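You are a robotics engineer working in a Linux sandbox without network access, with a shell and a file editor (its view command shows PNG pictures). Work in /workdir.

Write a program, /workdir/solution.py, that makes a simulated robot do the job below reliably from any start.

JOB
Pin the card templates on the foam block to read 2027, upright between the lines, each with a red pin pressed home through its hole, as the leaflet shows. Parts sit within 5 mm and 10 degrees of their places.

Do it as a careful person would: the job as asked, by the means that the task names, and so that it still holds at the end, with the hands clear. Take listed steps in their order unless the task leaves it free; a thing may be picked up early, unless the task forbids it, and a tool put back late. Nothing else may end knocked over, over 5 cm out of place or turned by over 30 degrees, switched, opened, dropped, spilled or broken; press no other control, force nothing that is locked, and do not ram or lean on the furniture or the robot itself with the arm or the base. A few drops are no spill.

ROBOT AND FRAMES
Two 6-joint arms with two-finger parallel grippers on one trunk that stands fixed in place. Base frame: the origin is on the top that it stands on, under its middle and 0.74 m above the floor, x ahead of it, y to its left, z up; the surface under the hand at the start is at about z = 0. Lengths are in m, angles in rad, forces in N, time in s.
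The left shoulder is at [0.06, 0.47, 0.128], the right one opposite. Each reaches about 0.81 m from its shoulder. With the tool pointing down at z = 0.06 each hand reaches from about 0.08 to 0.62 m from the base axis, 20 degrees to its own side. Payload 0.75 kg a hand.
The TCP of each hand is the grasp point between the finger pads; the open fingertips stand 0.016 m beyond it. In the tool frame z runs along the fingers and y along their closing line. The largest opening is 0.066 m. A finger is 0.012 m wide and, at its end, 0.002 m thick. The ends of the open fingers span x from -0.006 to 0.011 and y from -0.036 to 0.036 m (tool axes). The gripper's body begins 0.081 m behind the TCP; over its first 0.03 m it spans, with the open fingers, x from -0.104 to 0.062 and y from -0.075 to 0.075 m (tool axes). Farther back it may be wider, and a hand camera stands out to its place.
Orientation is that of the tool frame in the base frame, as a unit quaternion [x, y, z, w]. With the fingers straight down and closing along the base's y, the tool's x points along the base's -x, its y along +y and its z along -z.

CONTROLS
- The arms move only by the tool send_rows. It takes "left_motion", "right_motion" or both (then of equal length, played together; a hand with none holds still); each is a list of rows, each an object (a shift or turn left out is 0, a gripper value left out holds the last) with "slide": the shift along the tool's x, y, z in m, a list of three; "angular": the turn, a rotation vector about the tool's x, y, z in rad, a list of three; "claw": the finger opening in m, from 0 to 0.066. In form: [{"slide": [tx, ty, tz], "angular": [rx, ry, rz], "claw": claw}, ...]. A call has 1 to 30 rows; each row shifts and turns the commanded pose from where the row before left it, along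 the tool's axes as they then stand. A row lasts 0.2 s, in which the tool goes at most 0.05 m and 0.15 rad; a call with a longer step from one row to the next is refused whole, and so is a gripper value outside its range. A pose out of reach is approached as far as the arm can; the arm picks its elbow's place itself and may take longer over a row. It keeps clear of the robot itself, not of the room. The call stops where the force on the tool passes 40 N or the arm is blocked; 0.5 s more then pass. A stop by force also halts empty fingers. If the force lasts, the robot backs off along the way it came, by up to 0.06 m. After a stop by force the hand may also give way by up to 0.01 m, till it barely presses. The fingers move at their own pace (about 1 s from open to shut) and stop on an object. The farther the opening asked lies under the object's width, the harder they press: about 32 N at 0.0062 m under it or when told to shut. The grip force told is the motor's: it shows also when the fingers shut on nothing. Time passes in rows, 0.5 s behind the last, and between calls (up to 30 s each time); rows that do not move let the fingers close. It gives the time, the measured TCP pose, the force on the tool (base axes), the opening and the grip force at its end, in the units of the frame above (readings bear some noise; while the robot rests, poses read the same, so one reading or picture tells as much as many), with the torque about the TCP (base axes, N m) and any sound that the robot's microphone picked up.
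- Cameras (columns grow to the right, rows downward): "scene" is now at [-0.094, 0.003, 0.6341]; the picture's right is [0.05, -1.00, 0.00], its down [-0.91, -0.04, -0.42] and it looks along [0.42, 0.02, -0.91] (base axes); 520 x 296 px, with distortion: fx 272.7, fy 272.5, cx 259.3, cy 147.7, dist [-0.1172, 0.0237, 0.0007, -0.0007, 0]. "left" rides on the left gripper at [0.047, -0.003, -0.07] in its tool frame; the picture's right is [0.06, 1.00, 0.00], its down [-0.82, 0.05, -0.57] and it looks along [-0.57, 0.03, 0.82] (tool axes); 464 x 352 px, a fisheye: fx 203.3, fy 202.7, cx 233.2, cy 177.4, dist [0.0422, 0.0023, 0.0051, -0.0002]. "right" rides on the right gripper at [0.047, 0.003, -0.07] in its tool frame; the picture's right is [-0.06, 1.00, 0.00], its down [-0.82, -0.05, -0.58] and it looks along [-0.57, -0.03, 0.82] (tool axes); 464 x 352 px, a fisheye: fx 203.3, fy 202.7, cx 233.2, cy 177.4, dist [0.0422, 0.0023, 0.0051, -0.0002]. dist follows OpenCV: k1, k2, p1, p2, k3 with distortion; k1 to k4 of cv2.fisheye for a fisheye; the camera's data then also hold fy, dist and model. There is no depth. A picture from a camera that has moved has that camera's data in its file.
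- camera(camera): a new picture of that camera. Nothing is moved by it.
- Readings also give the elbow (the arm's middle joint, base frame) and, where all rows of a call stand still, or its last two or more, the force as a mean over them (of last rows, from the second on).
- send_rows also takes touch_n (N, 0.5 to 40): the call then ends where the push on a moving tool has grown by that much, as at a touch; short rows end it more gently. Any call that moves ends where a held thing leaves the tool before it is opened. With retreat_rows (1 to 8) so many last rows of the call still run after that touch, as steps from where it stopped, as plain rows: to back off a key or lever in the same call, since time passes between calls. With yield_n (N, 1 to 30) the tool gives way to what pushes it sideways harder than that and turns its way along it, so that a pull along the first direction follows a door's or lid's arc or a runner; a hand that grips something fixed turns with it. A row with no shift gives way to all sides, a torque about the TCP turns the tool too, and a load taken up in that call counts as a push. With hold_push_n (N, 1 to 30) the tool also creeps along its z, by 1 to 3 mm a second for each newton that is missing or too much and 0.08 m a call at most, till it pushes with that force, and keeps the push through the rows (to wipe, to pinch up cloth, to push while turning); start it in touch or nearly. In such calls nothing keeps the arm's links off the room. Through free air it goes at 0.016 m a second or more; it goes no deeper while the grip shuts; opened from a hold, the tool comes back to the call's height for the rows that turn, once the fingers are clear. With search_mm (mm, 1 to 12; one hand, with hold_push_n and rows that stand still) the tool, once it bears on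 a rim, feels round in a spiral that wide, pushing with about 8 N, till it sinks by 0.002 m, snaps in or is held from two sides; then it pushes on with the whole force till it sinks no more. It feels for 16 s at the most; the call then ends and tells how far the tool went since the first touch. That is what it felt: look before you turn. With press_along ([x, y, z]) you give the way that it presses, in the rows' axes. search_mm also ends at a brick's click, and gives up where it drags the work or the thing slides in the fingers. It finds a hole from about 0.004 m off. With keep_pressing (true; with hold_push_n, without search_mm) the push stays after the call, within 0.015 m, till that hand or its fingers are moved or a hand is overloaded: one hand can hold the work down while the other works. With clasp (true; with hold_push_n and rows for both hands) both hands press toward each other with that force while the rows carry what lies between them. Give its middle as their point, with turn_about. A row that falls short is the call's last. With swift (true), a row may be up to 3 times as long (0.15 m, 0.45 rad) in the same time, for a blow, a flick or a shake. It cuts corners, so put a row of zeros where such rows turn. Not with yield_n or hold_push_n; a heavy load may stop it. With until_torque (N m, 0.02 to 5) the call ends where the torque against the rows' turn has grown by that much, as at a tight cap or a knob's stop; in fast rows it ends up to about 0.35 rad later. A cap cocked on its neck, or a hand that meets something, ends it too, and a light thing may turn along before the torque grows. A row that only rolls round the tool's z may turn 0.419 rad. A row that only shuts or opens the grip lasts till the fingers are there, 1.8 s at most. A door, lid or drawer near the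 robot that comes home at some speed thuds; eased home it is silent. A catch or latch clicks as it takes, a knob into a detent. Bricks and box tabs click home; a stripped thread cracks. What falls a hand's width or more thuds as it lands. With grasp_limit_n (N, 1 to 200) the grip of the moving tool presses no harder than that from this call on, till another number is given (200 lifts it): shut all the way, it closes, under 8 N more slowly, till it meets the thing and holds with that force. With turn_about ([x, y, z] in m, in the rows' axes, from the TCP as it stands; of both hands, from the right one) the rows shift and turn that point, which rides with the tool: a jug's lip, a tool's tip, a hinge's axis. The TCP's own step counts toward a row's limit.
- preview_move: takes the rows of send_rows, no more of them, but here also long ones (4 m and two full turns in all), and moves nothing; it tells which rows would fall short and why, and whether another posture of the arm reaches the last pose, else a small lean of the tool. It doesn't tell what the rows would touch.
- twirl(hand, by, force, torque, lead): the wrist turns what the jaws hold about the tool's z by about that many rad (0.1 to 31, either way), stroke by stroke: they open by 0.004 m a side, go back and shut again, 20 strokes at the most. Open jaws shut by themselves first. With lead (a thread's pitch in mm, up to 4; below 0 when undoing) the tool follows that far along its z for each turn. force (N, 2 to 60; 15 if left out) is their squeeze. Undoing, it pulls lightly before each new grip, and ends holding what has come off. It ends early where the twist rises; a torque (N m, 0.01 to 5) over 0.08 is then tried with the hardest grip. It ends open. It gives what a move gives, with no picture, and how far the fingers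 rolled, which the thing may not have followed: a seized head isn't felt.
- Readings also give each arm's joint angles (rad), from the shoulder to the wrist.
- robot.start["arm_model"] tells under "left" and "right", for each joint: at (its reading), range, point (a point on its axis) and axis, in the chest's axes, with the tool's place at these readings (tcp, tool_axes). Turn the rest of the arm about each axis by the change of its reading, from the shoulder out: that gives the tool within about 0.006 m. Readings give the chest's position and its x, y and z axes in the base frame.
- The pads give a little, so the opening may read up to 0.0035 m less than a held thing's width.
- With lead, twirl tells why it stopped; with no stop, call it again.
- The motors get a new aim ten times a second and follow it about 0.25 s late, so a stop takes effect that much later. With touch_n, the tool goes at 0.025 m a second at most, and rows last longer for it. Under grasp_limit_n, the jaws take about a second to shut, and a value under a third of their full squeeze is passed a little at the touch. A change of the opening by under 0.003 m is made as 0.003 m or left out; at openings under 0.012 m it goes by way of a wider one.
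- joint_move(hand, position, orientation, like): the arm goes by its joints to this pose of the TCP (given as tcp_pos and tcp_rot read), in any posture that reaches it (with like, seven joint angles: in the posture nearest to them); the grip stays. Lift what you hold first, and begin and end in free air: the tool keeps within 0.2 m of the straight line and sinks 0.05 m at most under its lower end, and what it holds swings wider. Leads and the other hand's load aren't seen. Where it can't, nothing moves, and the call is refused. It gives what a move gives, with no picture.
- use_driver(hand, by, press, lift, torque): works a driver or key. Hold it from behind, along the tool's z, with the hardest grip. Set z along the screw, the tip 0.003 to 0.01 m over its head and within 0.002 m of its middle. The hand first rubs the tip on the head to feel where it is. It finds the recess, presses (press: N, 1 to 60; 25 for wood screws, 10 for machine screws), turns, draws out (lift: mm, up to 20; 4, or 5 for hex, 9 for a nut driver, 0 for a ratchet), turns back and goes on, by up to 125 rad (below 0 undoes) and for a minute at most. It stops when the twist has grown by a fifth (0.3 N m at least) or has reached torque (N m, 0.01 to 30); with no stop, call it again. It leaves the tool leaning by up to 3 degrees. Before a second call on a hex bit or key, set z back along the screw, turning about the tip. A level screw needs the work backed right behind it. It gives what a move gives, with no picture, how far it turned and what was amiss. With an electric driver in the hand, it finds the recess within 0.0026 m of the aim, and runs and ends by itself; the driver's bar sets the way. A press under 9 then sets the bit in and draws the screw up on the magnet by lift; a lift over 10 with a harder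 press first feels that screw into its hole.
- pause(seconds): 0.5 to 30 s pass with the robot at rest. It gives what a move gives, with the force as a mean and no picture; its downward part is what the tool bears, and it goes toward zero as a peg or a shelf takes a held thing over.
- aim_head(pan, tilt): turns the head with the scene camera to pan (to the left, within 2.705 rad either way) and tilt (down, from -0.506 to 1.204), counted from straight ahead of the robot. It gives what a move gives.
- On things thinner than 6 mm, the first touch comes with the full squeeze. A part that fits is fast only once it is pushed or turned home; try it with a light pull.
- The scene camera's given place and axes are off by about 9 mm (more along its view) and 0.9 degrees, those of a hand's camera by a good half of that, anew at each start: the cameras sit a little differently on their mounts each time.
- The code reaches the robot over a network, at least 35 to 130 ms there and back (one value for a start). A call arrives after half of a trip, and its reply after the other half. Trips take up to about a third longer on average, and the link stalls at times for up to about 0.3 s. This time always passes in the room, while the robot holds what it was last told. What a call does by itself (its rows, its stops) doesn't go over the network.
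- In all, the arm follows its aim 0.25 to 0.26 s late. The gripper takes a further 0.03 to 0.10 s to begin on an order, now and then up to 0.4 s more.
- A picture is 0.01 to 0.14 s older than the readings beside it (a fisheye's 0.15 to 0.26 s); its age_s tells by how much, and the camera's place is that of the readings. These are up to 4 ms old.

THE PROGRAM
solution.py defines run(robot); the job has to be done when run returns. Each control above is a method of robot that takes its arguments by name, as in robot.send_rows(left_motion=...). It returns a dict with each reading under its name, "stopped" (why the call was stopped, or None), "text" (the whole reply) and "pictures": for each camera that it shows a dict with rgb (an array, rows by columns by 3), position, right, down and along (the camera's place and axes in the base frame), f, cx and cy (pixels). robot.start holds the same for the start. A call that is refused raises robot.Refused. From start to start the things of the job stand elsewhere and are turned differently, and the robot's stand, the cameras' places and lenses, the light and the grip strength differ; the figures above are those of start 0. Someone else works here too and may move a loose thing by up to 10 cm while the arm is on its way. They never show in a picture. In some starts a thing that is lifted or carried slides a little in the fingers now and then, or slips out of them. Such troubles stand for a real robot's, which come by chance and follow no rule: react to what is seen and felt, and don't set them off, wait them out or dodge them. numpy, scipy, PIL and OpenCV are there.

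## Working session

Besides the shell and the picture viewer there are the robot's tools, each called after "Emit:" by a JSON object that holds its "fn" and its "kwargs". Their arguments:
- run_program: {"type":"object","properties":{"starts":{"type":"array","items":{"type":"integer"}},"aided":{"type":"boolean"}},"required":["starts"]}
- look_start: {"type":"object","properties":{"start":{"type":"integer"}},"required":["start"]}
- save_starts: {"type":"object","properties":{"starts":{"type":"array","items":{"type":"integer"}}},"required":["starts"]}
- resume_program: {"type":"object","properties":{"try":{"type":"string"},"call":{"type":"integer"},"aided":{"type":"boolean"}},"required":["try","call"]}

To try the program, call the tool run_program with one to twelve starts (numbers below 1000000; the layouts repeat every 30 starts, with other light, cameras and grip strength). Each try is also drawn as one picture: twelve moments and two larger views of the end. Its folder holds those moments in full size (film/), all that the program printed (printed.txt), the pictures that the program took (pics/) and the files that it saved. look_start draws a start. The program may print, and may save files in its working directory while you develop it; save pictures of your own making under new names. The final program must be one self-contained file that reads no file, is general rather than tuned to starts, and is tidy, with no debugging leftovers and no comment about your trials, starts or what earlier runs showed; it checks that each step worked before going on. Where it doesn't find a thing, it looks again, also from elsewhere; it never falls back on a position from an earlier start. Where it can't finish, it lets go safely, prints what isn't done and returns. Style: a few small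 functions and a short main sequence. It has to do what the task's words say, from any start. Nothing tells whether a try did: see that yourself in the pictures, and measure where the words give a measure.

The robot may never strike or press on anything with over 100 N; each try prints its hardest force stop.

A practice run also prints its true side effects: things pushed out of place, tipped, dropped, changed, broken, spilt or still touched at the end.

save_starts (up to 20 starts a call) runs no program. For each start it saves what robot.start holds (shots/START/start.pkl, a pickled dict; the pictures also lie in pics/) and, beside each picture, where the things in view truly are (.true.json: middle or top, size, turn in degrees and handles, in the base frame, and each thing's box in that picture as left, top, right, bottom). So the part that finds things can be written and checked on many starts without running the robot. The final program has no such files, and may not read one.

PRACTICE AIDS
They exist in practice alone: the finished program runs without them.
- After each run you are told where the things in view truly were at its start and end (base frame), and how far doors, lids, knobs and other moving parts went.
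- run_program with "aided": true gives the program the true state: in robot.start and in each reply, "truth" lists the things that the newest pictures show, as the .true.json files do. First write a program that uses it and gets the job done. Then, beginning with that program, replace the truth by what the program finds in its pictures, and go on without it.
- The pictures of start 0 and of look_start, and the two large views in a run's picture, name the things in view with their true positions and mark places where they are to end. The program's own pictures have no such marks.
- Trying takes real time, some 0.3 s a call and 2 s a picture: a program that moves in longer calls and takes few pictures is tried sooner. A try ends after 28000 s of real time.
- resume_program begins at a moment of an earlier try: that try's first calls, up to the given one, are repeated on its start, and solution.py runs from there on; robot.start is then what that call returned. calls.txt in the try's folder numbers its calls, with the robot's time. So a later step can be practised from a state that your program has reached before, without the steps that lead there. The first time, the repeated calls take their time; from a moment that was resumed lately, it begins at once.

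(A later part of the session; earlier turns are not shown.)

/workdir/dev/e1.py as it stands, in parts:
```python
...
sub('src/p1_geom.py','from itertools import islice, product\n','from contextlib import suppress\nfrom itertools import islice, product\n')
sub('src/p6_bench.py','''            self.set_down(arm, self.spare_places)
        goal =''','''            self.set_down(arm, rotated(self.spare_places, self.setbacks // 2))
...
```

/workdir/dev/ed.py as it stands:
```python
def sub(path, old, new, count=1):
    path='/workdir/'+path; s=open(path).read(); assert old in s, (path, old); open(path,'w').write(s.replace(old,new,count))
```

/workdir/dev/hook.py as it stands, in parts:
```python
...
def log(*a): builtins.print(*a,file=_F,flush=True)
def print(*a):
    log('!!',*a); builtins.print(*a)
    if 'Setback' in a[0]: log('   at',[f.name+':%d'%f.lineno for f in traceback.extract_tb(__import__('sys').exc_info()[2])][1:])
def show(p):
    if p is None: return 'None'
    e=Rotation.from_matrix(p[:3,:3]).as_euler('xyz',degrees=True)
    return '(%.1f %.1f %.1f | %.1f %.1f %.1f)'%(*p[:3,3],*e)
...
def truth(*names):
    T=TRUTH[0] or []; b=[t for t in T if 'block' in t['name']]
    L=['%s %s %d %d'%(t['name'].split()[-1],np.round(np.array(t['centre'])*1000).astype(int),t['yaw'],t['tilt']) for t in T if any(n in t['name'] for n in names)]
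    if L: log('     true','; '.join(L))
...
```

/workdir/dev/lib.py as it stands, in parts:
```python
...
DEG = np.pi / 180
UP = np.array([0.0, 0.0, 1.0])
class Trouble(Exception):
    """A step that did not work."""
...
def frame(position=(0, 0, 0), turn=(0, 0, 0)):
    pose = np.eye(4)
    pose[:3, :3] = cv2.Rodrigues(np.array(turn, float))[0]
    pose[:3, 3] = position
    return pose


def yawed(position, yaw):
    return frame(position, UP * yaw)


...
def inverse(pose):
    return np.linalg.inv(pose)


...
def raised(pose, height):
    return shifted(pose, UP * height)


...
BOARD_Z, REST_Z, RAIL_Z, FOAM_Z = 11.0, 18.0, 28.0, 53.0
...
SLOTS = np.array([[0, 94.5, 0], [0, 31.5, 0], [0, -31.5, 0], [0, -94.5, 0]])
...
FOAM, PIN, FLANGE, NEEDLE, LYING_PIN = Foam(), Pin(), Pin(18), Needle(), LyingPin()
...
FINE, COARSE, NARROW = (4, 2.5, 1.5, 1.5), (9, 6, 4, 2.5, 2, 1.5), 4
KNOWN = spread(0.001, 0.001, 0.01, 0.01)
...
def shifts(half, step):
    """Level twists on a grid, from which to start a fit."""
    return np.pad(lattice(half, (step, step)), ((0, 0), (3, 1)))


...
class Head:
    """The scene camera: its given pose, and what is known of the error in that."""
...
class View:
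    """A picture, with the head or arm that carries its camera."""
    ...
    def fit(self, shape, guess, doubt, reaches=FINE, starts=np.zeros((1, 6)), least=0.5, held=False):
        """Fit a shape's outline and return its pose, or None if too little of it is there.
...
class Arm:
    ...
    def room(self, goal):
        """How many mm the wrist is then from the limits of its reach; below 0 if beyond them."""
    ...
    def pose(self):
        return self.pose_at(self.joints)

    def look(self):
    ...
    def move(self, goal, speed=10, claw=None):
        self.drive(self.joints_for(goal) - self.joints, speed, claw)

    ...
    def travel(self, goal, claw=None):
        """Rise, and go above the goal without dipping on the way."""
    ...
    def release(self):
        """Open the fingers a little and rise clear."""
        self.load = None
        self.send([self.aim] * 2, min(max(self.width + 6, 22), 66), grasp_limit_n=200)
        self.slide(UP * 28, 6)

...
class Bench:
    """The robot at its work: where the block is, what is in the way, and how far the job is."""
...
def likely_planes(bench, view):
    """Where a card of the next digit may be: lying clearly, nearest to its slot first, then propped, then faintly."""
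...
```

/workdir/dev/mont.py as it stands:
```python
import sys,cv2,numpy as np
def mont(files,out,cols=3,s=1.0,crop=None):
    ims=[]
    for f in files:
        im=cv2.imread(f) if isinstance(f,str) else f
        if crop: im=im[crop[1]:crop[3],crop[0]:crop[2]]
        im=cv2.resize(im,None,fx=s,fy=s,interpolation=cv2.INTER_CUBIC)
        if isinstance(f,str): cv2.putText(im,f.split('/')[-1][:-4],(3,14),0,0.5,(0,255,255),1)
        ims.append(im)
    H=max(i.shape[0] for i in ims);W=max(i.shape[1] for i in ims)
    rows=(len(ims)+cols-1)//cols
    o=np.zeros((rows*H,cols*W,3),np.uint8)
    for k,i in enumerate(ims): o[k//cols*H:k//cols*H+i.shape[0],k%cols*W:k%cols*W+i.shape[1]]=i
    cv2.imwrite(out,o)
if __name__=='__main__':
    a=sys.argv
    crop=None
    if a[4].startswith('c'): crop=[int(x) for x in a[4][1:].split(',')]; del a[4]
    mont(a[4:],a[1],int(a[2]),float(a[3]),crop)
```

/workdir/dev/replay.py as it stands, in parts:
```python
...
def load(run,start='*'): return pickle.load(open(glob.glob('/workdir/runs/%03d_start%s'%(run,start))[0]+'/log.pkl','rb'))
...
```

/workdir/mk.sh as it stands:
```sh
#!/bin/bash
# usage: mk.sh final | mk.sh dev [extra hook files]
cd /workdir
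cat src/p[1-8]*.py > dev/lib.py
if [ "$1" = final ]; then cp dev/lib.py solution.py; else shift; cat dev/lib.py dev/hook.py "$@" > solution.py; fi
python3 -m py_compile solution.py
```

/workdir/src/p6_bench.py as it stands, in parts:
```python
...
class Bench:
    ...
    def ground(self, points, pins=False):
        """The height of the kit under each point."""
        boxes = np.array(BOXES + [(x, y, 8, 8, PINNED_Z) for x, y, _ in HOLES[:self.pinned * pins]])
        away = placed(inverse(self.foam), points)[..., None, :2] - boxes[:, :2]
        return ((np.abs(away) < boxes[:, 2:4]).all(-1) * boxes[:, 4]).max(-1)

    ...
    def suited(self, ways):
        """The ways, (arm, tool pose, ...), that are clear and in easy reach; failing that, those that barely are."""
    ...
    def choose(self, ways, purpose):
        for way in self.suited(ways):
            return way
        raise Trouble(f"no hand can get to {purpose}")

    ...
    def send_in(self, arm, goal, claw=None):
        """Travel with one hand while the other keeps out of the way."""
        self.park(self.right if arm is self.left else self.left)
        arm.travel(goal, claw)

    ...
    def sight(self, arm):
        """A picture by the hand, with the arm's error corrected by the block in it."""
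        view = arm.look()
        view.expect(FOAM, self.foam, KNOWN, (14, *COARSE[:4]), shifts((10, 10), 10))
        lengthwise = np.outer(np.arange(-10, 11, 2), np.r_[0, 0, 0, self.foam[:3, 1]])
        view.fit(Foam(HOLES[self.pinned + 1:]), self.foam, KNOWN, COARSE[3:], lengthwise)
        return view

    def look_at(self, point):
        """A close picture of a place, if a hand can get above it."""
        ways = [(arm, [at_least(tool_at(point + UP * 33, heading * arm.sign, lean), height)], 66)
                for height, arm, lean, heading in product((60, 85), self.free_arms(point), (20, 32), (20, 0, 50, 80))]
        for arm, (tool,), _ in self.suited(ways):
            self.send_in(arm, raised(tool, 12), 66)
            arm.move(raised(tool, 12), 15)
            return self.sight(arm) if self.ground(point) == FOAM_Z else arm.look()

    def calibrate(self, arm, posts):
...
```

```bash
cd /workdir && cut -c1-170 runs/049_start160/log.txt | head -80
```

```text
resume keys ['stopped', 'text', 'clock', "left joints allow a turn about the tool's z of", 'chest position', 'chest axes', 'head pan, tilt', 'truth', 'pictures', 'arm_mod
    v0 h Foam m=0.95 (218.5 -97.5 53.0 | -0.0 -0.0 -0.0) cam [ 0.1  0.3 -0. ] [  4.5  -2.  -13.7]
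    v3 r Fingers m=1.00 (264.6 -203.3 142.3 | -179.4 10.3 -20.5) cam [0. 0. 0.] [0. 0. 0.]
    v4 r Foam m=0.97 (218.5 -97.5 53.0 | -0.0 -0.0 -0.0) cam [ 0.4  3.3 -3.9] [-10.3  -1.3  -8.9]
    v7 l Fingers m=1.00 (263.5 10.2 146.1 | -179.3 10.3 20.5) cam [0. 0. 0.] [0. 0. 0.]
    v8 l Foam m=0.95 (218.5 -97.5 53.0 | -0.0 -0.0 -0.0) cam [-0.6  3.6  0.3] [-7.6  8.  -4.2]
SLOT 2 call 16 t 393
    v9 h Foam m=0.94 (218.5 -97.5 53.0 | -0.0 -0.0 -0.0) cam [ 0.1  0.3 -0. ] [  4.4  -2.3 -13.4]
    v10 l Foam m=0.93 (218.5 -97.5 53.0 | -0.0 -0.0 -0.0) cam [-0.1  0.  -0. ] [ 0.4 -0.1 -0.3]
    v10 l Foam m=0.94 (218.5 -97.5 53.0 | -0.0 -0.0 -0.0) cam [-0.1  0.1  0. ] [ 0.2  0.2 -0.4]
    v10 l 2 m=0.94 (217.8 -2.6 51.7 | 0.1 1.1 0.9) cam [0. 0. 0.] [0. 0. 0.]
    v10 l 2 m=0.27 NONE (193.4 7.5 53.0 | 0.0 0.0 132.0) cam [0. 0. 0.] [0. 0. 0.]
    v10 l overturned 2 m=0.52 NONE (218.4 -2.5 53.0 | 0.0 0.0 0.0) cam [0. 0. 0.] [0. 0. 0.]
    v10 l overturned 2 m=0.41 NONE (193.4 -13.5 53.0 | 0.0 0.0 -132.0) cam [0. 0. 0.] [0. 0. 0.]
    v11 l 2 m=0.36 NONE (339.6 158.1 18.0 | 0.0 0.0 12.0) cam [0. 0. 0.] [0. 0. 0.]
    v11 l overturned 2 m=0.57 NONE (361.6 164.1 18.0 | 0.0 0.0 48.0) cam [0. 0. 0.] [0. 0. 0.]
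    v11 l overturned 2 m=0.35 NONE (337.6 164.1 18.0 | 0.0 0.0 168.0) cam [0. 0. 0.] [0. 0. 0.]
    v12 r 2 m=0.23 NONE (241.3 -297.5 28.0 | 0.0 0.0 84.0) cam [0. 0. 0.] [0. 0. 0.]
    v12 r 2 m=0.26 NONE (245.3 -324.5 28.0 | 0.0 0.0 -72.0) cam [0. 0. 0.] [0. 0. 0.]
    v12 r overturned 2 m=0.18 NONE (242.3 -297.5 28.0 | 0.0 0.0 84.0) cam [0. 0. 0.] [0. 0. 0.]
    v12 r overturned 2 m=0.15 NONE (246.3 -323.5 28.0 | 0.0 0.0 84.0) cam [0. 0. 0.] [0. 0. 0.]
    v13 r Foam m=0.95 (218.5 -97.5 53.0 | -0.0 -0.0 -0.0) cam [ 0.2 -1.  -0.1] [-1.4  2.9  4.7]
    v13 r Foam m=0.95 (218.5 -97.5 53.0 | -0.0 -0.0 -0.0) cam [-0.1 -0.3  0.1] [-0.5  0.1  0.5]
    v13 r 2 m=0.29 NONE (219.6 -60.4 53.0 | 0.0 0.0 -156.0) cam [0. 0. 0.] [0. 0. 0.]
    v13 r overturned 2 m=0.33 NONE (216.6 -72.4 53.0 | 0.0 0.0 132.0) cam [0. 0. 0.] [0. 0. 0.]
    v13 r overturned 2 m=0.33 NONE (236.6 -59.4 53.0 | 0.0 0.0 84.0) cam [0. 0. 0.] [0. 0. 0.]
    v14 r 2 m=0.20 NONE (247.3 -348.5 28.0 | 0.0 0.0 -84.0) cam [0. 0. 0.] [0. 0. 0.]
    v14 r 2 m=0.28 NONE (246.3 -321.5 28.0 | 0.0 0.0 -84.0) cam [0. 0. 0.] [0. 0. 0.]
    v14 r overturned 2 m=0.34 NONE (248.3 -347.5 28.0 | 0.0 0.0 84.0) cam [0. 0. 0.] [0. 0. 0.]
    v14 r overturned 2 m=0.25 NONE (245.3 -321.5 28.0 | 0.0 0.0 -96.0) cam [0. 0. 0.] [0. 0. 0.]
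    v15 h Foam m=0.94 (218.5 -97.5 53.0 | -0.0 -0.0 -0.0) cam [0.2 0.2 0.2] [  3.1   0.4 -16.2]
    v16 r Foam m=0.96 (218.5 -97.5 53.0 | -0.0 -0.0 -0.0) cam [ 0.4  0.1 -0.1] [-1.  -3.3 -1. ]
    v16 r Foam m=0.94 (218.5 -97.5 53.0 | -0.0 -0.0 -0.0) cam [ 0.   0.1 -0. ] [ 0.1 -0.1 -0.3]
    v16 r 2 m=0.31 NONE (213.4 -211.9 53.0 | 0.0 0.0 84.0) cam [0. 0. 0.] [0. 0. 0.]
    v16 r 2 m=0.27 NONE (220.4 -228.9 53.0 | 0.0 0.0 36.0) cam [0. 0. 0.] [0. 0. 0.]
    v16 r overturned 2 m=0.31 NONE (213.4 -211.9 53.0 | 0.0 0.0 84.0) cam [0. 0. 0.] [0. 0. 0.]
    v16 r overturned 2 m=0.27 NONE (216.4 -228.9 53.0 | 0.0 0.0 144.0) cam [0. 0. 0.] [0. 0. 0.]
    v17 r 2 m=0.22 NONE (191.4 -211.4 28.0 | 0.0 0.0 96.0) cam [0. 0. 0.] [0. 0. 0.]
    v17 r 2 m=0.26 NONE (196.4 -227.4 28.0 | 0.0 0.0 36.0) cam [0. 0. 0.] [0. 0. 0.]
    v17 r overturned 2 m=0.28 NONE (195.4 -212.4 28.0 | 0.0 0.0 84.0) cam [0. 0. 0.] [0. 0. 0.]
    v17 r overturned 2 m=0.24 NONE (191.4 -227.4 28.0 | 0.0 0.0 144.0) cam [0. 0. 0.] [0. 0. 0.]
    v18 l overturned 2 m=0.29 NONE (197.6 36.6 28.0 | 0.0 0.0 -24.0) cam [0. 0. 0.] [0. 0. 0.]
    v19 h Foam m=0.95 (218.5 -97.5 53.0 | -0.0 -0.0 -0.0) cam [-0.3  0.2 -0. ] [ -0.3  -3.2 -17.6]
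    v22 l Foam m=0.91 (218.5 -97.5 53.0 | -0.0 -0.0 -0.0) cam [ 0.1 -0.5 -0. ] [-0.3 -0.4  0.8]
    v22 l Foam m=0.92 (218.5 -97.5 53.0 | -0.0 -0.0 -0.0) cam [ 0.  -0.2 -0. ] [-0.1 -0.2  0.6]
    v22 l 2 m=0.83 (256.0 -55.1 53.7 | -39.7 33.4 -35.8) cam [0. 0. 0.] [0. 0. 0.]
    v22 l 2 m=0.26 NONE (219.5 -61.5 28.0 | 0.0 0.0 36.0) cam [0. 0. 0.] [0. 0. 0.]
    v22 l overturned 2 m=0.32 NONE (263.5 -79.5 28.0 | 0.0 0.0 -132.0) cam [0. 0. 0.] [0. 0. 0.]
    v22 l overturned 2 m=0.26 NONE (218.5 -63.5 28.0 | 0.0 0.0 -144.0) cam [0. 0. 0.] [0. 0. 0.]
  found card 2 (37.5 42.4 0.7 | -39.7 33.4 -35.7)
  pick right 2 w 58.6 h-125 l38 call 68
    v23 r 2 m=0.79 (256.9 -55.7 54.9 | -41.8 33.1 -34.7) cam [-0.1  0.1  0. ] [-1.2  1.  -1.8]
    v24 r 2 m=0.75 (257.2 -55.8 54.9 | -41.4 33.8 -35.2) cam [-0.  0.  0.] [-0.2  0.1 -0. ]
    v25 r 2 m=0.69 (257.1 -55.6 54.6 | -41.6 34.2 -35.8) cam [ 0. -0.  0.] [ 0.  -0.1  0.1]
    v26 r 2 m=0.69 (256.8 -55.5 54.6 | -41.5 34.4 -36.1) cam [ 0. -0.  0.] [ 0.1 -0.   0. ]
  miss [ 0.1 -0.5  1.3] F [7.6 7.6 0.2]
  grip 58.0 8.3
    v27 r 2 m=0.72 (257.5 -55.4 112.8 | -41.9 33.5 -36.1) cam [0. 0. 0.] [0. 0. 0.]
  place right h-89 l18 call 83
    v28 r Foam m=0.84 (218.5 -97.5 53.0 | -0.0 -0.0 -0.0) cam [ 0.3 -1.   0.1] [-1.4  2.5  3.5]
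    v28 r Foam m=0.83 (218.5 -97.5 53.0 | -0.0 -0.0 -0.0) cam [-0.1 -0.3  0. ] [-0.7  0.4  0.1]
    v28 r 2 m=0.80 (222.3 -129.1 108.1 | 0.6 -0.6 0.1) cam [0. 0. 0.] [0. 0. 0.]
    v29 r Foam m=0.85 (218.5 -97.5 53.0 | -0.0 -0.0 -0.0) cam [-0.   0.  -0.1] [-0.  -0.3  0. ]
    v29 r Foam m=0.85 (218.5 -97.5 53.0 | -0.0 -0.0 -0.0) cam [-0. -0. -0.] [-0. -0.  0.]
    v29 r 2 m=0.84 (217.7 -125.6 70.5 | 0.3 -0.3 0.3) cam [0. 0. 0.] [0. 0. 0.]
    v30 r Foam m=0.86 (218.5 -97.5 53.0 | -0.0 -0.0 -0.0) cam [-0.1 -0.   0. ] [ 0.1 -0.4  0.2]
    v30 r Foam m=0.87 (218.5 -97.5 53.0 | -0.0 -0.0 -0.0) cam [-0.  0.  0.] [ 0.  -0.1  0. ]
    v30 r 2 m=0.93 (219.2 -127.5 61.9 | 0.0 0.0 0.4) cam [0. 0. 0.] [0. 0. 0.]
    v31 r Foam m=0.89 (218.5 -97.5 53.0 | -0.0 -0.0 -0.0) cam [ 0.1  0.  -0. ] [-0.1  0.6 -0.2]
    v31 r Foam m=0.89 (218.5 -97.5 53.0 | -0.0 -0.0 -0.0) cam [ 0.  0. -0.] [0.  0.1 0. ]
    v31 r 2 m=0.99 (218.2 -129.2 52.9 | -0.0 0.0 0.1) cam [ 0. -0. -0.] [-0.  -0.3  0.1]
 RESULT card 2 [-0.3 -0.3] yaw 0.1 True
LAID, stop here
    v32 l Foam m=0.97 (218.5 -97.5 53.0 | -0.0 -0.0 -0.0) cam [ 0.1  0.3 -0.1] [-0.4 -0.1 -0. ]
    v32 l Foam m=0.97 (218.5 -97.5 53.0 | -0.0 -0.0 -0.0) cam [-0.1  0.2  0. ] [ 0.3  0.1 -0.3]
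    v32 l 2 m=0.93 (218.2 -2.6 53.0 | 0.0 0.0 1.0) cam [ 0.1 -0.2 -0. ] [-0.3 -0.2  0.6]
 RESULT final 2 (-0.4 0.4 -0.0 | 0.0 0.0 1.0) m 0.93 call 100
    v33 r Foam m=0.98 (218.5 -97.5 53.0 | -0.0 -0.0 -0.0) cam [-0.1  0.6  0.1] [ 0.1 -0.  -1.9]
    v33 r Foam m=0.98 (218.5 -97.5 53.0 | -0.0 -0.0 -0.0) cam [ 0.   0.2 -0. ] [ 0.4  0.2 -0.4]
    v33 r 0 m=0.94 (218.5 -66.2 52.9 | -0.0 -0.0 -1.5) cam [ 0.  -0.5  0. ] [-0.7 -1.   1.2]
```

```bash
cd /workdir && cat > dev/short.py <<'E'
import sys,types,json,glob,re; sys.path.insert(0,'/workdir/dev')
from replay import *
P='/workdir/runs/048_start160/pics/'
names=sorted((int(f.split('/')[-1].split('_')[0]),f[:-4]) for f in glob.glob(P+'*.png'))
out=[]
for n,f in names:
    if 285<=n<=480:
        j=json.load(open(f+'.json')); out.append('%d%s%s'%(n,f.split('_')[-1][0],'' if 'scene' in f else str((np.array(j['position'])*1000).round().astype(int).tolist())))
print(' '.join(out))
start=pickle.load(open('/workdir/shots/1000/start.pkl','rb'))
b=Bench(types.SimpleNamespace(start=start)); b.foam=frame((218.5,-97.5,53)); b.pinned=2
for n,f in names:
    if 285<=n<=380 and 'scene' in f:
        j=json.load(open(f+'.json')); j['rgb']=cv2.imread(f+'.png')[...,::-1]
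        v=View(j,Head(j)); v.fit(FOAM,b.foam,KNOWN,FINE,shifts((8,8),8))
        print(n,[p[:3,3].round().astype(int).tolist() for p in likely_planes(b,v)][:12])
print(b.right.pivots)
E
python3 dev/short.py
```

```text
285s 288l[288, 16, 166] 291l[407, 177, 146] 297r[308, -324, 146] 301r[282, -97, 173] 304r[452, -484, 144] 308s 311r[307, -361, 144] 315r[324, -538, 145] 319r[245, -235, 148] 325l[262, 31, 145] 329l[240, 38, 148] 333s 336r[289, -235, 170] 339r[478, -463, 146] 344l[278, 122, 210] 349r[316, -94, 170] 353l[303, -14, 167] 361s 363r[318, -226, 202] 366l[311, 29, 197] 369s 372l[290, 16, 170] 375l[405, 179, 144] 380r[308, -327, 148] 384r[284, -94, 176] 388r[419, -116, 147] 392s 395r[290, -236, 169] 398r[310, -358, 144] 402r[411, -215, 145] 407l[241, 38, 147] 413r[245, -232, 146] 417s 420r[477, -458, 144] 424r[441, -266, 146] 428r[509, -464, 145] 433l[413, 48, 142] 438l[276, 121, 210] 442r[314, -96, 167] 446l[305, -13, 166] 449l[265, 56, 145] 453l[315, 55, 145] 459r[283, -122, 209] 463l[264, 12, 165] 467r[282, -325, 209] 470r[274, -258, 146] 476l[301, -22, 166] 480r[337, -244, 146]
285 [[218, -2, 53], [218, -3, 53], [336, 160, 18], [236, -300, 28], [213, -73, 53], [238, -304, 28], [382, -457, 0], [335, 165, 18], [212, -60, 53], [236, -334, 28], [436, 252, 0], [238, -336, 28]]
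308 [[219, -2, 53], [336, 160, 18], [219, -3, 53], [238, -300, 28], [238, -304, 28], [213, -73, 53], [335, 166, 18], [212, -60, 53], [236, -332, 28], [238, -334, 28], [273, -484, 0], [172, -208, 28]]
333 [[218, -2, 53], [218, -4, 53], [336, 159, 18], [238, -304, 28], [238, -300, 28], [213, -73, 53], [334, 165, 18], [236, -332, 28], [238, -334, 28], [216, -208, 53], [213, -59, 53], [403, -437, 0]]
361 [[218, -2, 53], [218, -3, 53], [337, 160, 18], [236, -300, 28], [213, -72, 53], [238, -306, 28], [335, 165, 18], [213, -60, 53], [236, -334, 28], [172, -210, 28], [238, -336, 28], [172, -206, 28]]
369 [[218, -2, 53], [218, -3, 53], [337, 160, 18], [236, -300, 28], [213, -72, 53], [238, -304, 28], [335, 165, 18], [346, -89, 11], [213, -60, 53], [236, -334, 28], [172, -210, 28], [236, -334, 28]]
[[  60.  -469.9   79.9]
 [  60.  -469.9  127.9]
 [  87.1 -449.5  431.9]
 [ 236.2 -337.3  503.9]
 [ 310.7 -281.2  539.9]
 [ 309.3 -282.4  435.2]]
```

```bash
cd /workdir && python3 - <<'E'
import sys; sys.path.insert(0,'dev')
from ed import sub
sub('src/p6_bench.py','''        for arm, (tool,), _ in self.suited(ways):
            self.send_in(arm, raised(tool, 12), 66)
            arm.move(raised(tool, 12), 15)
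            return self.sight(arm) if self.ground(point) == FOAM_Z else arm.look()
''','''        try:
            arm, (tool,), _ = self.choose(ways, "a look")
            self.send_in(arm, raised(tool, 12), 66)
            arm.move(raised(tool, 12), 15)
        except Trouble:
            return None
        return self.sight(arm) if self.ground(point) == FOAM_Z else arm.look()
''')
sub('src/p6_bench.py','"""A close picture of a place, if a hand can get above it."""','"""A close picture of a place, or None if no hand gets above it."""')
E
cat > dev/drop3.py <<'E'


# ---- dev: drop cards over the block's edges; no pins
import random
RNG=random.Random(); DROPPED=set()
_place=place_card
def place_card(b,arm):
    if b.pinned and b.pinned not in DROPPED:
        for _ in range(30):
            if RNG.random()<0.4 and arm.side=='left': p=(RNG.uniform(-15,30),132+RNG.uniform(2,10))
            else: p=(42+RNG.uniform(2,10),RNG.uniform(SLOTS[b.pinned][1]-10,110))
            goal=b.foam@yawed((*p,RNG.uniform(22,45)),RNG.gauss(0,12)*DEG)
            if arm.room(goal@inverse(arm.held))>10 and arm.room(raised(goal@inverse(arm.held),40))>10: break
        DROPPED.add(b.pinned)
        arm.travel(goal@inverse(arm.held)); arm.move(goal@inverse(arm.held))
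        log(' DROP',arm.load.name,show(inverse(b.foam)@arm.pose@arm.held)); arm.release(); raise Trouble('test drop')
    _place(b,arm)
def pin_card(b,laid):
    log(' LAID',b.pinned,'setbacks',b.setbacks); b.pinned+=1; b.setbacks=0
def straighten(*a): pass
_work=work
def work(b):
    if b.setbacks>=4: log(' GAVE UP',b.pinned); truth('card','block'); b.pinned+=1; b.setbacks=0
    _work(b)
E
./mk.sh dev dev/drop3.py
```

```text
(no output)
```

Emit:
{"fn": "run_program", "kwargs": {"starts": [1,2,6,8,9,13,21,26], "aided": true}}

```text
start 1: the program ran to its end; ended at 996 s after 510 calls; force stops 0; side effects: none; picture: runs/050_start1/film.png
truly, at the start (base frame, m): punched card two middle [0.245, 0.182, 0.019], turned -90.0 degrees; punched card nought middle [0.141, 0.182, 0.019], turned -90.0 degrees; punched card two middle [0.141, 0.258, 0.019], turned -90.0 degrees; punched card seven middle [0.245, 0.258, 0.019], turned -90.0 degrees; red push pin middle [0.153, -0.186, 0.029], turned -90.0 degrees; red push pin middle [0.153, -0.214, 0.029], turned -90.0 degrees; red push pin middle [0.153, -0.242, 0.029], turned -90.0 degrees; red push pin middle [0.153, -0.27, 0.029], turned -90.0 degrees; template leaflet middle [0.465, 0.002, 0.133], turned -93.0 degrees; template work board middle [0.193, 0.0, 0.014], turned -90.0 degrees; ruled foam block middle [0.131, 0.0, 0.032], turned -90.0 degrees
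truly, at the end (base frame, m): punched card two middle [0.131, 0.095, 0.054], turned -90.0 degrees; punched card nought middle [0.129, 0.032, 0.054], turned 87.0 degrees; punched card two middle [0.184, -0.114, 0.032], turned -173.0 degrees; punched card seven middle [0.131, -0.094, 0.054], turned -90.0 degrees; red push pin middle [0.153, -0.186, 0.029], turned -90.0 degrees; red push pin middle [0.153, -0.214, 0.029], turned -90.0 degrees; red push pin middle [0.153, -0.242, 0.029], turned -90.0 degrees; red push pin middle [0.153, -0.27, 0.029], turned -90.0 degrees; template work board middle [0.193, 0.0, 0.014], turned -90.0 degrees; ruled foam block middle [0.13, 0.001, 0.032], turned -90.0 degrees; template leaflet middle [0.465, 0.002, 0.133], turned -93.0 degrees
Setback with 1 digits pinned: test drop.
Setback with 2 digits pinned: test drop.
Setback with 2 digits pinned: stopped in row 5 (left hand): the held thing left the tool; the commanded pose is now the measured one.
Setback with 2 digits pinned: stopped in row 5 (left hand): the held thing left the tool; the commanded pose is now the measured one.
Setback with 2 digits pinned: stopped in row 7 (left hand): the held thing left the tool; the commanded pose is now the measured one.
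Setback with 3 digits pinned: test drop.
Setback with 3 digits pinned: the overturned 7 is not seen where it should be.
All four digits are pinned upright.

start 2: the program ran to its end; ended at 828 s after 427 calls; force stops 0; side effects: none; picture: runs/050_start2/film.png
truly, at the start (base frame, m): punched card two middle [0.345, 0.082, 0.019], turned -90.0 degrees; punched card nought middle [0.241, 0.082, 0.019], turned -90.0 degrees; punched card two middle [0.241, 0.158, 0.019], turned -90.0 degrees; punched card seven middle [0.345, 0.158, 0.019], turned -90.0 degrees; red push pin middle [0.253, -0.286, 0.029], turned -90.0 degrees; red push pin middle [0.253, -0.314, 0.029], turned -90.0 degrees; red push pin middle [0.253, -0.342, 0.029], turned -90.0 degrees; red push pin middle [0.253, -0.37, 0.029], turned -90.0 degrees; ruled foam block middle [0.231, -0.1, 0.032], turned -90.0 degrees; template work board middle [0.293, -0.1, 0.014], turned -90.0 degrees; template leaflet middle [0.553, -0.076, 0.133], turned -93.0 degrees
truly, at the end (base frame, m): punched card two middle [0.232, -0.006, 0.054], turned -90.0 degrees; punched card nought middle [0.23, -0.068, 0.054], turned -92.0 degrees; punched card two middle [0.231, -0.132, 0.054], turned -90.0 degrees; punched card seven middle [0.319, -0.026, 0.012], turned -102.0 degrees; red push pin middle [0.253, -0.286, 0.029], turned -90.0 degrees; red push pin middle [0.253, -0.314, 0.029], turned -90.0 degrees; red push pin middle [0.253, -0.342, 0.029], turned -90.0 degrees; red push pin middle [0.253, -0.37, 0.029], turned -90.0 degrees; ruled foam block middle [0.231, -0.101, 0.032], turned -90.0 degrees; template work board middle [0.293, -0.1, 0.014], turned -90.0 degrees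; template leaflet middle [0.553, -0.076, 0.133], turned -93.0 degrees
Setback with 1 digits pinned: test drop.
Setback with 2 digits pinned: test drop.
Setback with 2 digits pinned: the left hand has no proper hold.
Setback with 3 digits pinned: test drop.
Setback with 3 digits pinned: no hand can get to the 7.
Setback with 3 digits pinned: no hand can get to the overturned 7.
Setback with 3 digits pinned: no hand can get to the overturned 7.
All four digits are pinned upright.

start 6: the program ran to its end; ended at 590 s after 337 calls; force stops 0; side effects: none; picture: runs/050_start6/film.png
truly, at the start (base frame, m): punched card two middle [0.295, 0.232, 0.019], turned -90.0 degrees; punched card nought middle [0.191, 0.232, 0.019], turned -90.0 degrees; punched card two middle [0.191, 0.308, 0.019], turned -90.0 degrees; punched card seven middle [0.295, 0.308, 0.019], turned -90.0 degrees; red push pin middle [0.203, -0.136, 0.029], turned -90.0 degrees; red push pin middle [0.203, -0.164, 0.029], turned -90.0 degrees; red push pin middle [0.203, -0.192, 0.029], turned -90.0 degrees; red push pin middle [0.203, -0.22, 0.029], turned -90.0 degrees; ruled foam block middle [0.181, 0.05, 0.032], turned -90.0 degrees; template work board middle [0.243, 0.05, 0.014], turned -90.0 degrees; template leaflet middle [0.53, 0.021, 0.133], turned -91.0 degrees
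truly, at the end (base frame, m): punched card two middle [0.182, 0.144, 0.054], turned -90.0 degrees; punched card nought middle [0.181, 0.082, 0.054], turned -92.0 degrees; punched card two middle [0.18, 0.019, 0.054], turned -91.0 degrees; punched card seven middle [0.18, -0.044, 0.054], turned -90.0 degrees; red push pin middle [0.203, -0.136, 0.029], turned -90.0 degrees; red push pin middle [0.203, -0.164, 0.029], turned -90.0 degrees; red push pin middle [0.203, -0.192, 0.029], turned -90.0 degrees; red push pin middle [0.203, -0.22, 0.029], turned -90.0 degrees; ruled foam block middle [0.181, 0.05, 0.032], turned -90.0 degrees; template work board middle [0.243, 0.05, 0.014], turned -90.0 degrees; template leaflet middle [0.53, 0.021, 0.133], turned -91.0 degrees
Setback with 1 digits pinned: test drop.
Setback with 2 digits pinned: test drop.
Setback with 3 digits pinned: test drop.
All four digits are pinned upright.

start 8: the program ran to its end; ended at 918 s after 515 calls; force stops 0; side effects: none; picture: runs/050_start8/film.png
truly, at the start (base frame, m): punched card two middle [0.245, 0.132, 0.019], turned -90.0 degrees; punched card nought middle [0.141, 0.132, 0.019], turned -90.0 degrees; punched card two middle [0.141, 0.208, 0.019], turned -90.0 degrees; punched card seven middle [0.245, 0.208, 0.019], turned -90.0 degrees; red push pin middle [0.153, -0.236, 0.029], turned -90.0 degrees; red push pin middle [0.153, -0.264, 0.029], turned -90.0 degrees; red push pin middle [0.153, -0.292, 0.029], turned -90.0 degrees; red push pin middle [0.153, -0.32, 0.029], turned -90.0 degrees; template leaflet middle [0.474, -0.048, 0.133], turned -93.0 degrees; template work board middle [0.193, -0.05, 0.014], turned -90.0 degrees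; ruled foam block middle [0.131, -0.05, 0.032], turned -90.0 degrees
truly, at the end (base frame, m): punched card two middle [0.131, 0.044, 0.054], turned -89.0 degrees; punched card nought middle [0.131, -0.019, 0.054], turned 86.0 degrees; punched card two middle [0.182, 0.028, 0.032], turned -175.0 degrees; punched card seven middle [0.131, -0.143, 0.054], turned -90.0 degrees; red push pin middle [0.153, -0.236, 0.029], turned -90.0 degrees; red push pin middle [0.153, -0.264, 0.029], turned -90.0 degrees; red push pin middle [0.153, -0.292, 0.029], turned -90.0 degrees; red push pin middle [0.153, -0.32, 0.029], turned -90.0 degrees; template work board middle [0.193, -0.05, 0.014], turned -90.0 degrees; ruled foam block middle [0.131, -0.05, 0.032], turned -90.0 degrees; template leaflet middle [0.474, -0.048, 0.133], turned -93.0 degrees
Setback with 1 digits pinned: test drop.
Setback with 2 digits pinned: stopped in row 4 (right hand): the held thing left the tool; the commanded pose is now the measured one.
Setback with 2 digits pinned: stopped in row 4 (right hand): the held thing left the tool; the commanded pose is now the measured one.
Setback with 2 digits pinned: stopped in row 6 (right hand): the held thing left the tool; the commanded pose is now the measured one.
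Setback with 2 digits pinned: test drop.
Setback with 3 digits pinned: test drop.
All four digits are pinned upright.

start 9: the program ran to its end; ended at 1021 s after 526 calls; force stops 0; side effects: none; picture: runs/050_start9/film.png
truly, at the start (base frame, m): punched card two middle [0.245, 0.232, 0.019], turned -90.0 degrees; punched card nought middle [0.141, 0.232, 0.019], turned -90.0 degrees; punched card two middle [0.141, 0.308, 0.019], turned -90.0 degrees; punched card seven middle [0.245, 0.308, 0.019], turned -90.0 degrees; red push pin middle [0.153, -0.136, 0.029], turned -90.0 degrees; red push pin middle [0.153, -0.164, 0.029], turned -90.0 degrees; red push pin middle [0.153, -0.192, 0.029], turned -90.0 degrees; red push pin middle [0.153, -0.22, 0.029], turned -90.0 degrees; template leaflet middle [0.451, 0.013, 0.133], turned -91.0 degrees; template work board middle [0.193, 0.05, 0.014], turned -90.0 degrees; ruled foam block middle [0.131, 0.05, 0.032], turned -90.0 degrees
truly, at the end (base frame, m): punched card two middle [0.131, 0.144, 0.054], turned -89.0 degrees; punched card nought middle [0.131, 0.081, 0.054], turned 91.0 degrees; punched card two middle [0.245, 0.228, 0.019], turned 179.0 degrees; punched card seven middle [0.13, -0.044, 0.054], turned -90.0 degrees; red push pin middle [0.153, -0.136, 0.029], turned -90.0 degrees; red push pin middle [0.153, -0.164, 0.029], turned -90.0 degrees; red push pin middle [0.153, -0.22, 0.029], turned -90.0 degrees; ruled foam block middle [0.131, 0.05, 0.032], turned -90.0 degrees; template work board middle [0.193, 0.05, 0.014], turned -90.0 degrees; template leaflet middle [0.451, 0.013, 0.133], turned -91.0 degrees
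Setback with 1 digits pinned: test drop.
Setback with 1 digits pinned: the left hand has no proper hold.
Setback with 2 digits pinned: test drop.
Setback with 2 digits pinned: stopped in row 5 (left hand): the held thing left the tool; the commanded pose is now the measured one.
Setback with 2 digits pinned: the overturned 2 is not seen where it should be.
Setback with 2 digits pinned: stopped in row 4 (left hand): the held thing left the tool; the commanded pose is now the measured one.
Setback with 3 digits pinned: test drop.
Setback with 3 digits pinned: no hand can get to the 7.
All four digits are pinned upright.

start 13: the program ran to its end; ended at 902 s after 478 calls; force stops 0; side effects: none; picture: runs/050_start13/film.png
truly, at the start (base frame, m): punched card two middle [0.245, 0.182, 0.019], turned -90.0 degrees; punched card nought middle [0.141, 0.182, 0.019], turned -90.0 degrees; punched card two middle [0.141, 0.258, 0.019], turned -90.0 degrees; punched card seven middle [0.245, 0.258, 0.019], turned -90.0 degrees; red push pin middle [0.153, -0.186, 0.029], turned -90.0 degrees; red push pin middle [0.153, -0.214, 0.029], turned -90.0 degrees; red push pin middle [0.153, -0.242, 0.029], turned -90.0 degrees; red push pin middle [0.153, -0.27, 0.029], turned -90.0 degrees; template leaflet middle [0.45, -0.016, 0.133], turned -88.0 degrees; template work board middle [0.193, 0.0, 0.014], turned -90.0 degrees; ruled foam block middle [0.131, 0.0, 0.032], turned -90.0 degrees
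truly, at the end (base frame, m): punched card two middle [0.13, 0.089, 0.054], turned -89.0 degrees; punched card nought middle [0.145, 0.151, 0.022], turned 73.0 degrees; punched card two middle [0.131, -0.032, 0.054], turned -90.0 degrees; punched card seven middle [0.13, -0.096, 0.054], turned -90.0 degrees; red push pin middle [0.153, -0.186, 0.029], turned -90.0 degrees; red push pin middle [0.153, -0.214, 0.029], turned -90.0 degrees; red push pin middle [0.153, -0.242, 0.029], turned -90.0 degrees; red push pin middle [0.153, -0.27, 0.029], turned -90.0 degrees; template work board middle [0.193, 0.0, 0.014], turned -90.0 degrees; ruled foam block middle [0.131, -0.001, 0.032], turned -90.0 degrees; template leaflet middle [0.45, -0.016, 0.133], turned -88.0 degrees
Setback with 1 digits pinned: test drop.
Setback with 1 digits pinned: stopped in row 8 (left hand): the held thing left the tool; the commanded pose is now the measured one.
Setback with 1 digits pinned: the left hand has no proper hold.
Setback with 1 digits pinned: the left hand has no proper hold.
Setback with 2 digits pinned: test drop.
Setback with 2 digits pinned: stopped in row 5 (left hand): the held thing left the tool; the commanded pose is now the measured one.
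Setback with 3 digits pinned: test drop.
All four digits are pinned upright.

start 21: the program ran to its end; ended at 800 s after 422 calls; force stops 0; side effects: none; picture: runs/050_start21/film.png
truly, at the start (base frame, m): punched card two middle [0.295, 0.182, 0.019], turned -90.0 degrees; punched card nought middle [0.191, 0.182, 0.019], turned -90.0 degrees; punched card two middle [0.191, 0.258, 0.019], turned -90.0 degrees; punched card seven middle [0.295, 0.258, 0.019], turned -90.0 degrees; red push pin middle [0.203, -0.186, 0.029], turned -90.0 degrees; red push pin middle [0.203, -0.214, 0.029], turned -90.0 degrees; red push pin middle [0.203, -0.242, 0.029], turned -90.0 degrees; red push pin middle [0.203, -0.27, 0.029], turned -90.0 degrees; template leaflet middle [0.511, 0.024, 0.133], turned -88.0 degrees; template work board middle [0.243, 0.0, 0.014], turned -90.0 degrees; ruled foam block middle [0.181, 0.0, 0.032], turned -90.0 degrees
truly, at the end (base frame, m): punched card two middle [0.183, 0.095, 0.054], turned -89.0 degrees; punched card nought middle [0.181, 0.032, 0.054], turned -94.0 degrees; punched card two middle [0.295, -0.012, 0.012], turned 49.0 degrees; punched card seven middle [0.24, -0.097, 0.035], turned -79.0 degrees; red push pin middle [0.203, -0.186, 0.029], turned -90.0 degrees; red push pin middle [0.203, -0.214, 0.029], turned -90.0 degrees; red push pin middle [0.203, -0.242, 0.029], turned -90.0 degrees; red push pin middle [0.203, -0.27, 0.029], turned -90.0 degrees; ruled foam block middle [0.181, 0.001, 0.032], turned -90.0 degrees; template work board middle [0.243, 0.0, 0.014], turned -90.0 degrees; template leaflet middle [0.511, 0.024, 0.133], turned -88.0 degrees
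Setback with 1 digits pinned: test drop.
Setback with 2 digits pinned: test drop.
Setback with 2 digits pinned: stopped in row 7 (left hand): the held thing left the tool; the commanded pose is now the measured one.
Setback with 2 digits pinned: the left hand has no proper hold.
Setback with 2 digits pinned: stopped in row 5 (left hand): the held thing left the tool; the commanded pose is now the measured one.
Setback with 3 digits pinned: test drop.
Setback with 3 digits pinned: no hand can get to the 7.
Setback with 3 digits pinned: no hand can get to the 7.
Setback with 3 digits pinned: no hand can get to the 7.
All four digits are pinned upright.

start 26: the program ran to its end; ended at 640 s after 352 calls; force stops 0; side effects: none; picture: runs/050_start26/film.png
truly, at the start (base frame, m): punched card two middle [0.345, 0.282, 0.019], turned -90.0 degrees; punched card nought middle [0.241, 0.282, 0.019], turned -90.0 degrees; punched card two middle [0.241, 0.358, 0.019], turned -90.0 degrees; punched card seven middle [0.345, 0.358, 0.019], turned -90.0 degrees; red push pin middle [0.253, -0.086, 0.029], turned -90.0 degrees; red push pin middle [0.253, -0.114, 0.029], turned -90.0 degrees; red push pin middle [0.253, -0.142, 0.029], turned -90.0 degrees; red push pin middle [0.253, -0.17, 0.029], turned -90.0 degrees; ruled foam block middle [0.231, 0.1, 0.032], turned -90.0 degrees; template work board middle [0.293, 0.1, 0.014], turned -90.0 degrees; template leaflet middle [0.571, 0.173, 0.133], turned -91.0 degrees
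truly, at the end (base frame, m): punched card two middle [0.23, 0.194, 0.054], turned -90.0 degrees; punched card nought middle [0.208, 0.269, 0.017], turned 107.0 degrees; punched card two middle [0.23, 0.067, 0.054], turned -91.0 degrees; punched card seven middle [0.283, 0.099, 0.038], turned -75.0 degrees; red push pin middle [0.253, -0.086, 0.029], turned -90.0 degrees; red push pin middle [0.253, -0.114, 0.029], turned -90.0 degrees; red push pin middle [0.253, -0.142, 0.029], turned -90.0 degrees; red push pin middle [0.253, -0.17, 0.029], turned -90.0 degrees; ruled foam block middle [0.231, 0.1, 0.032], turned -90.0 degrees; template work board middle [0.293, 0.1, 0.014], turned -90.0 degrees; template leaflet middle [0.571, 0.173, 0.133], turned -91.0 degrees
Setback with 1 digits pinned: test drop.
Setback with 1 digits pinned: something is in the left hand's way.
Setback with 1 digits pinned: the left hand has no proper hold.
Setback with 1 digits pinned: stopped in row 3 (left hand): the held thing left the tool; the commanded pose is now the measured one.
Setback with 2 digits pinned: test drop.
Setback with 3 digits pinned: test drop.
Setback with 3 digits pinned: no hand can get to the 7.
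Setback with 3 digits pinned: no hand can get to the overturned 7.
Setback with 3 digits pinned: no hand can get to the overturned 7.
All four digits are pinned upright.
```

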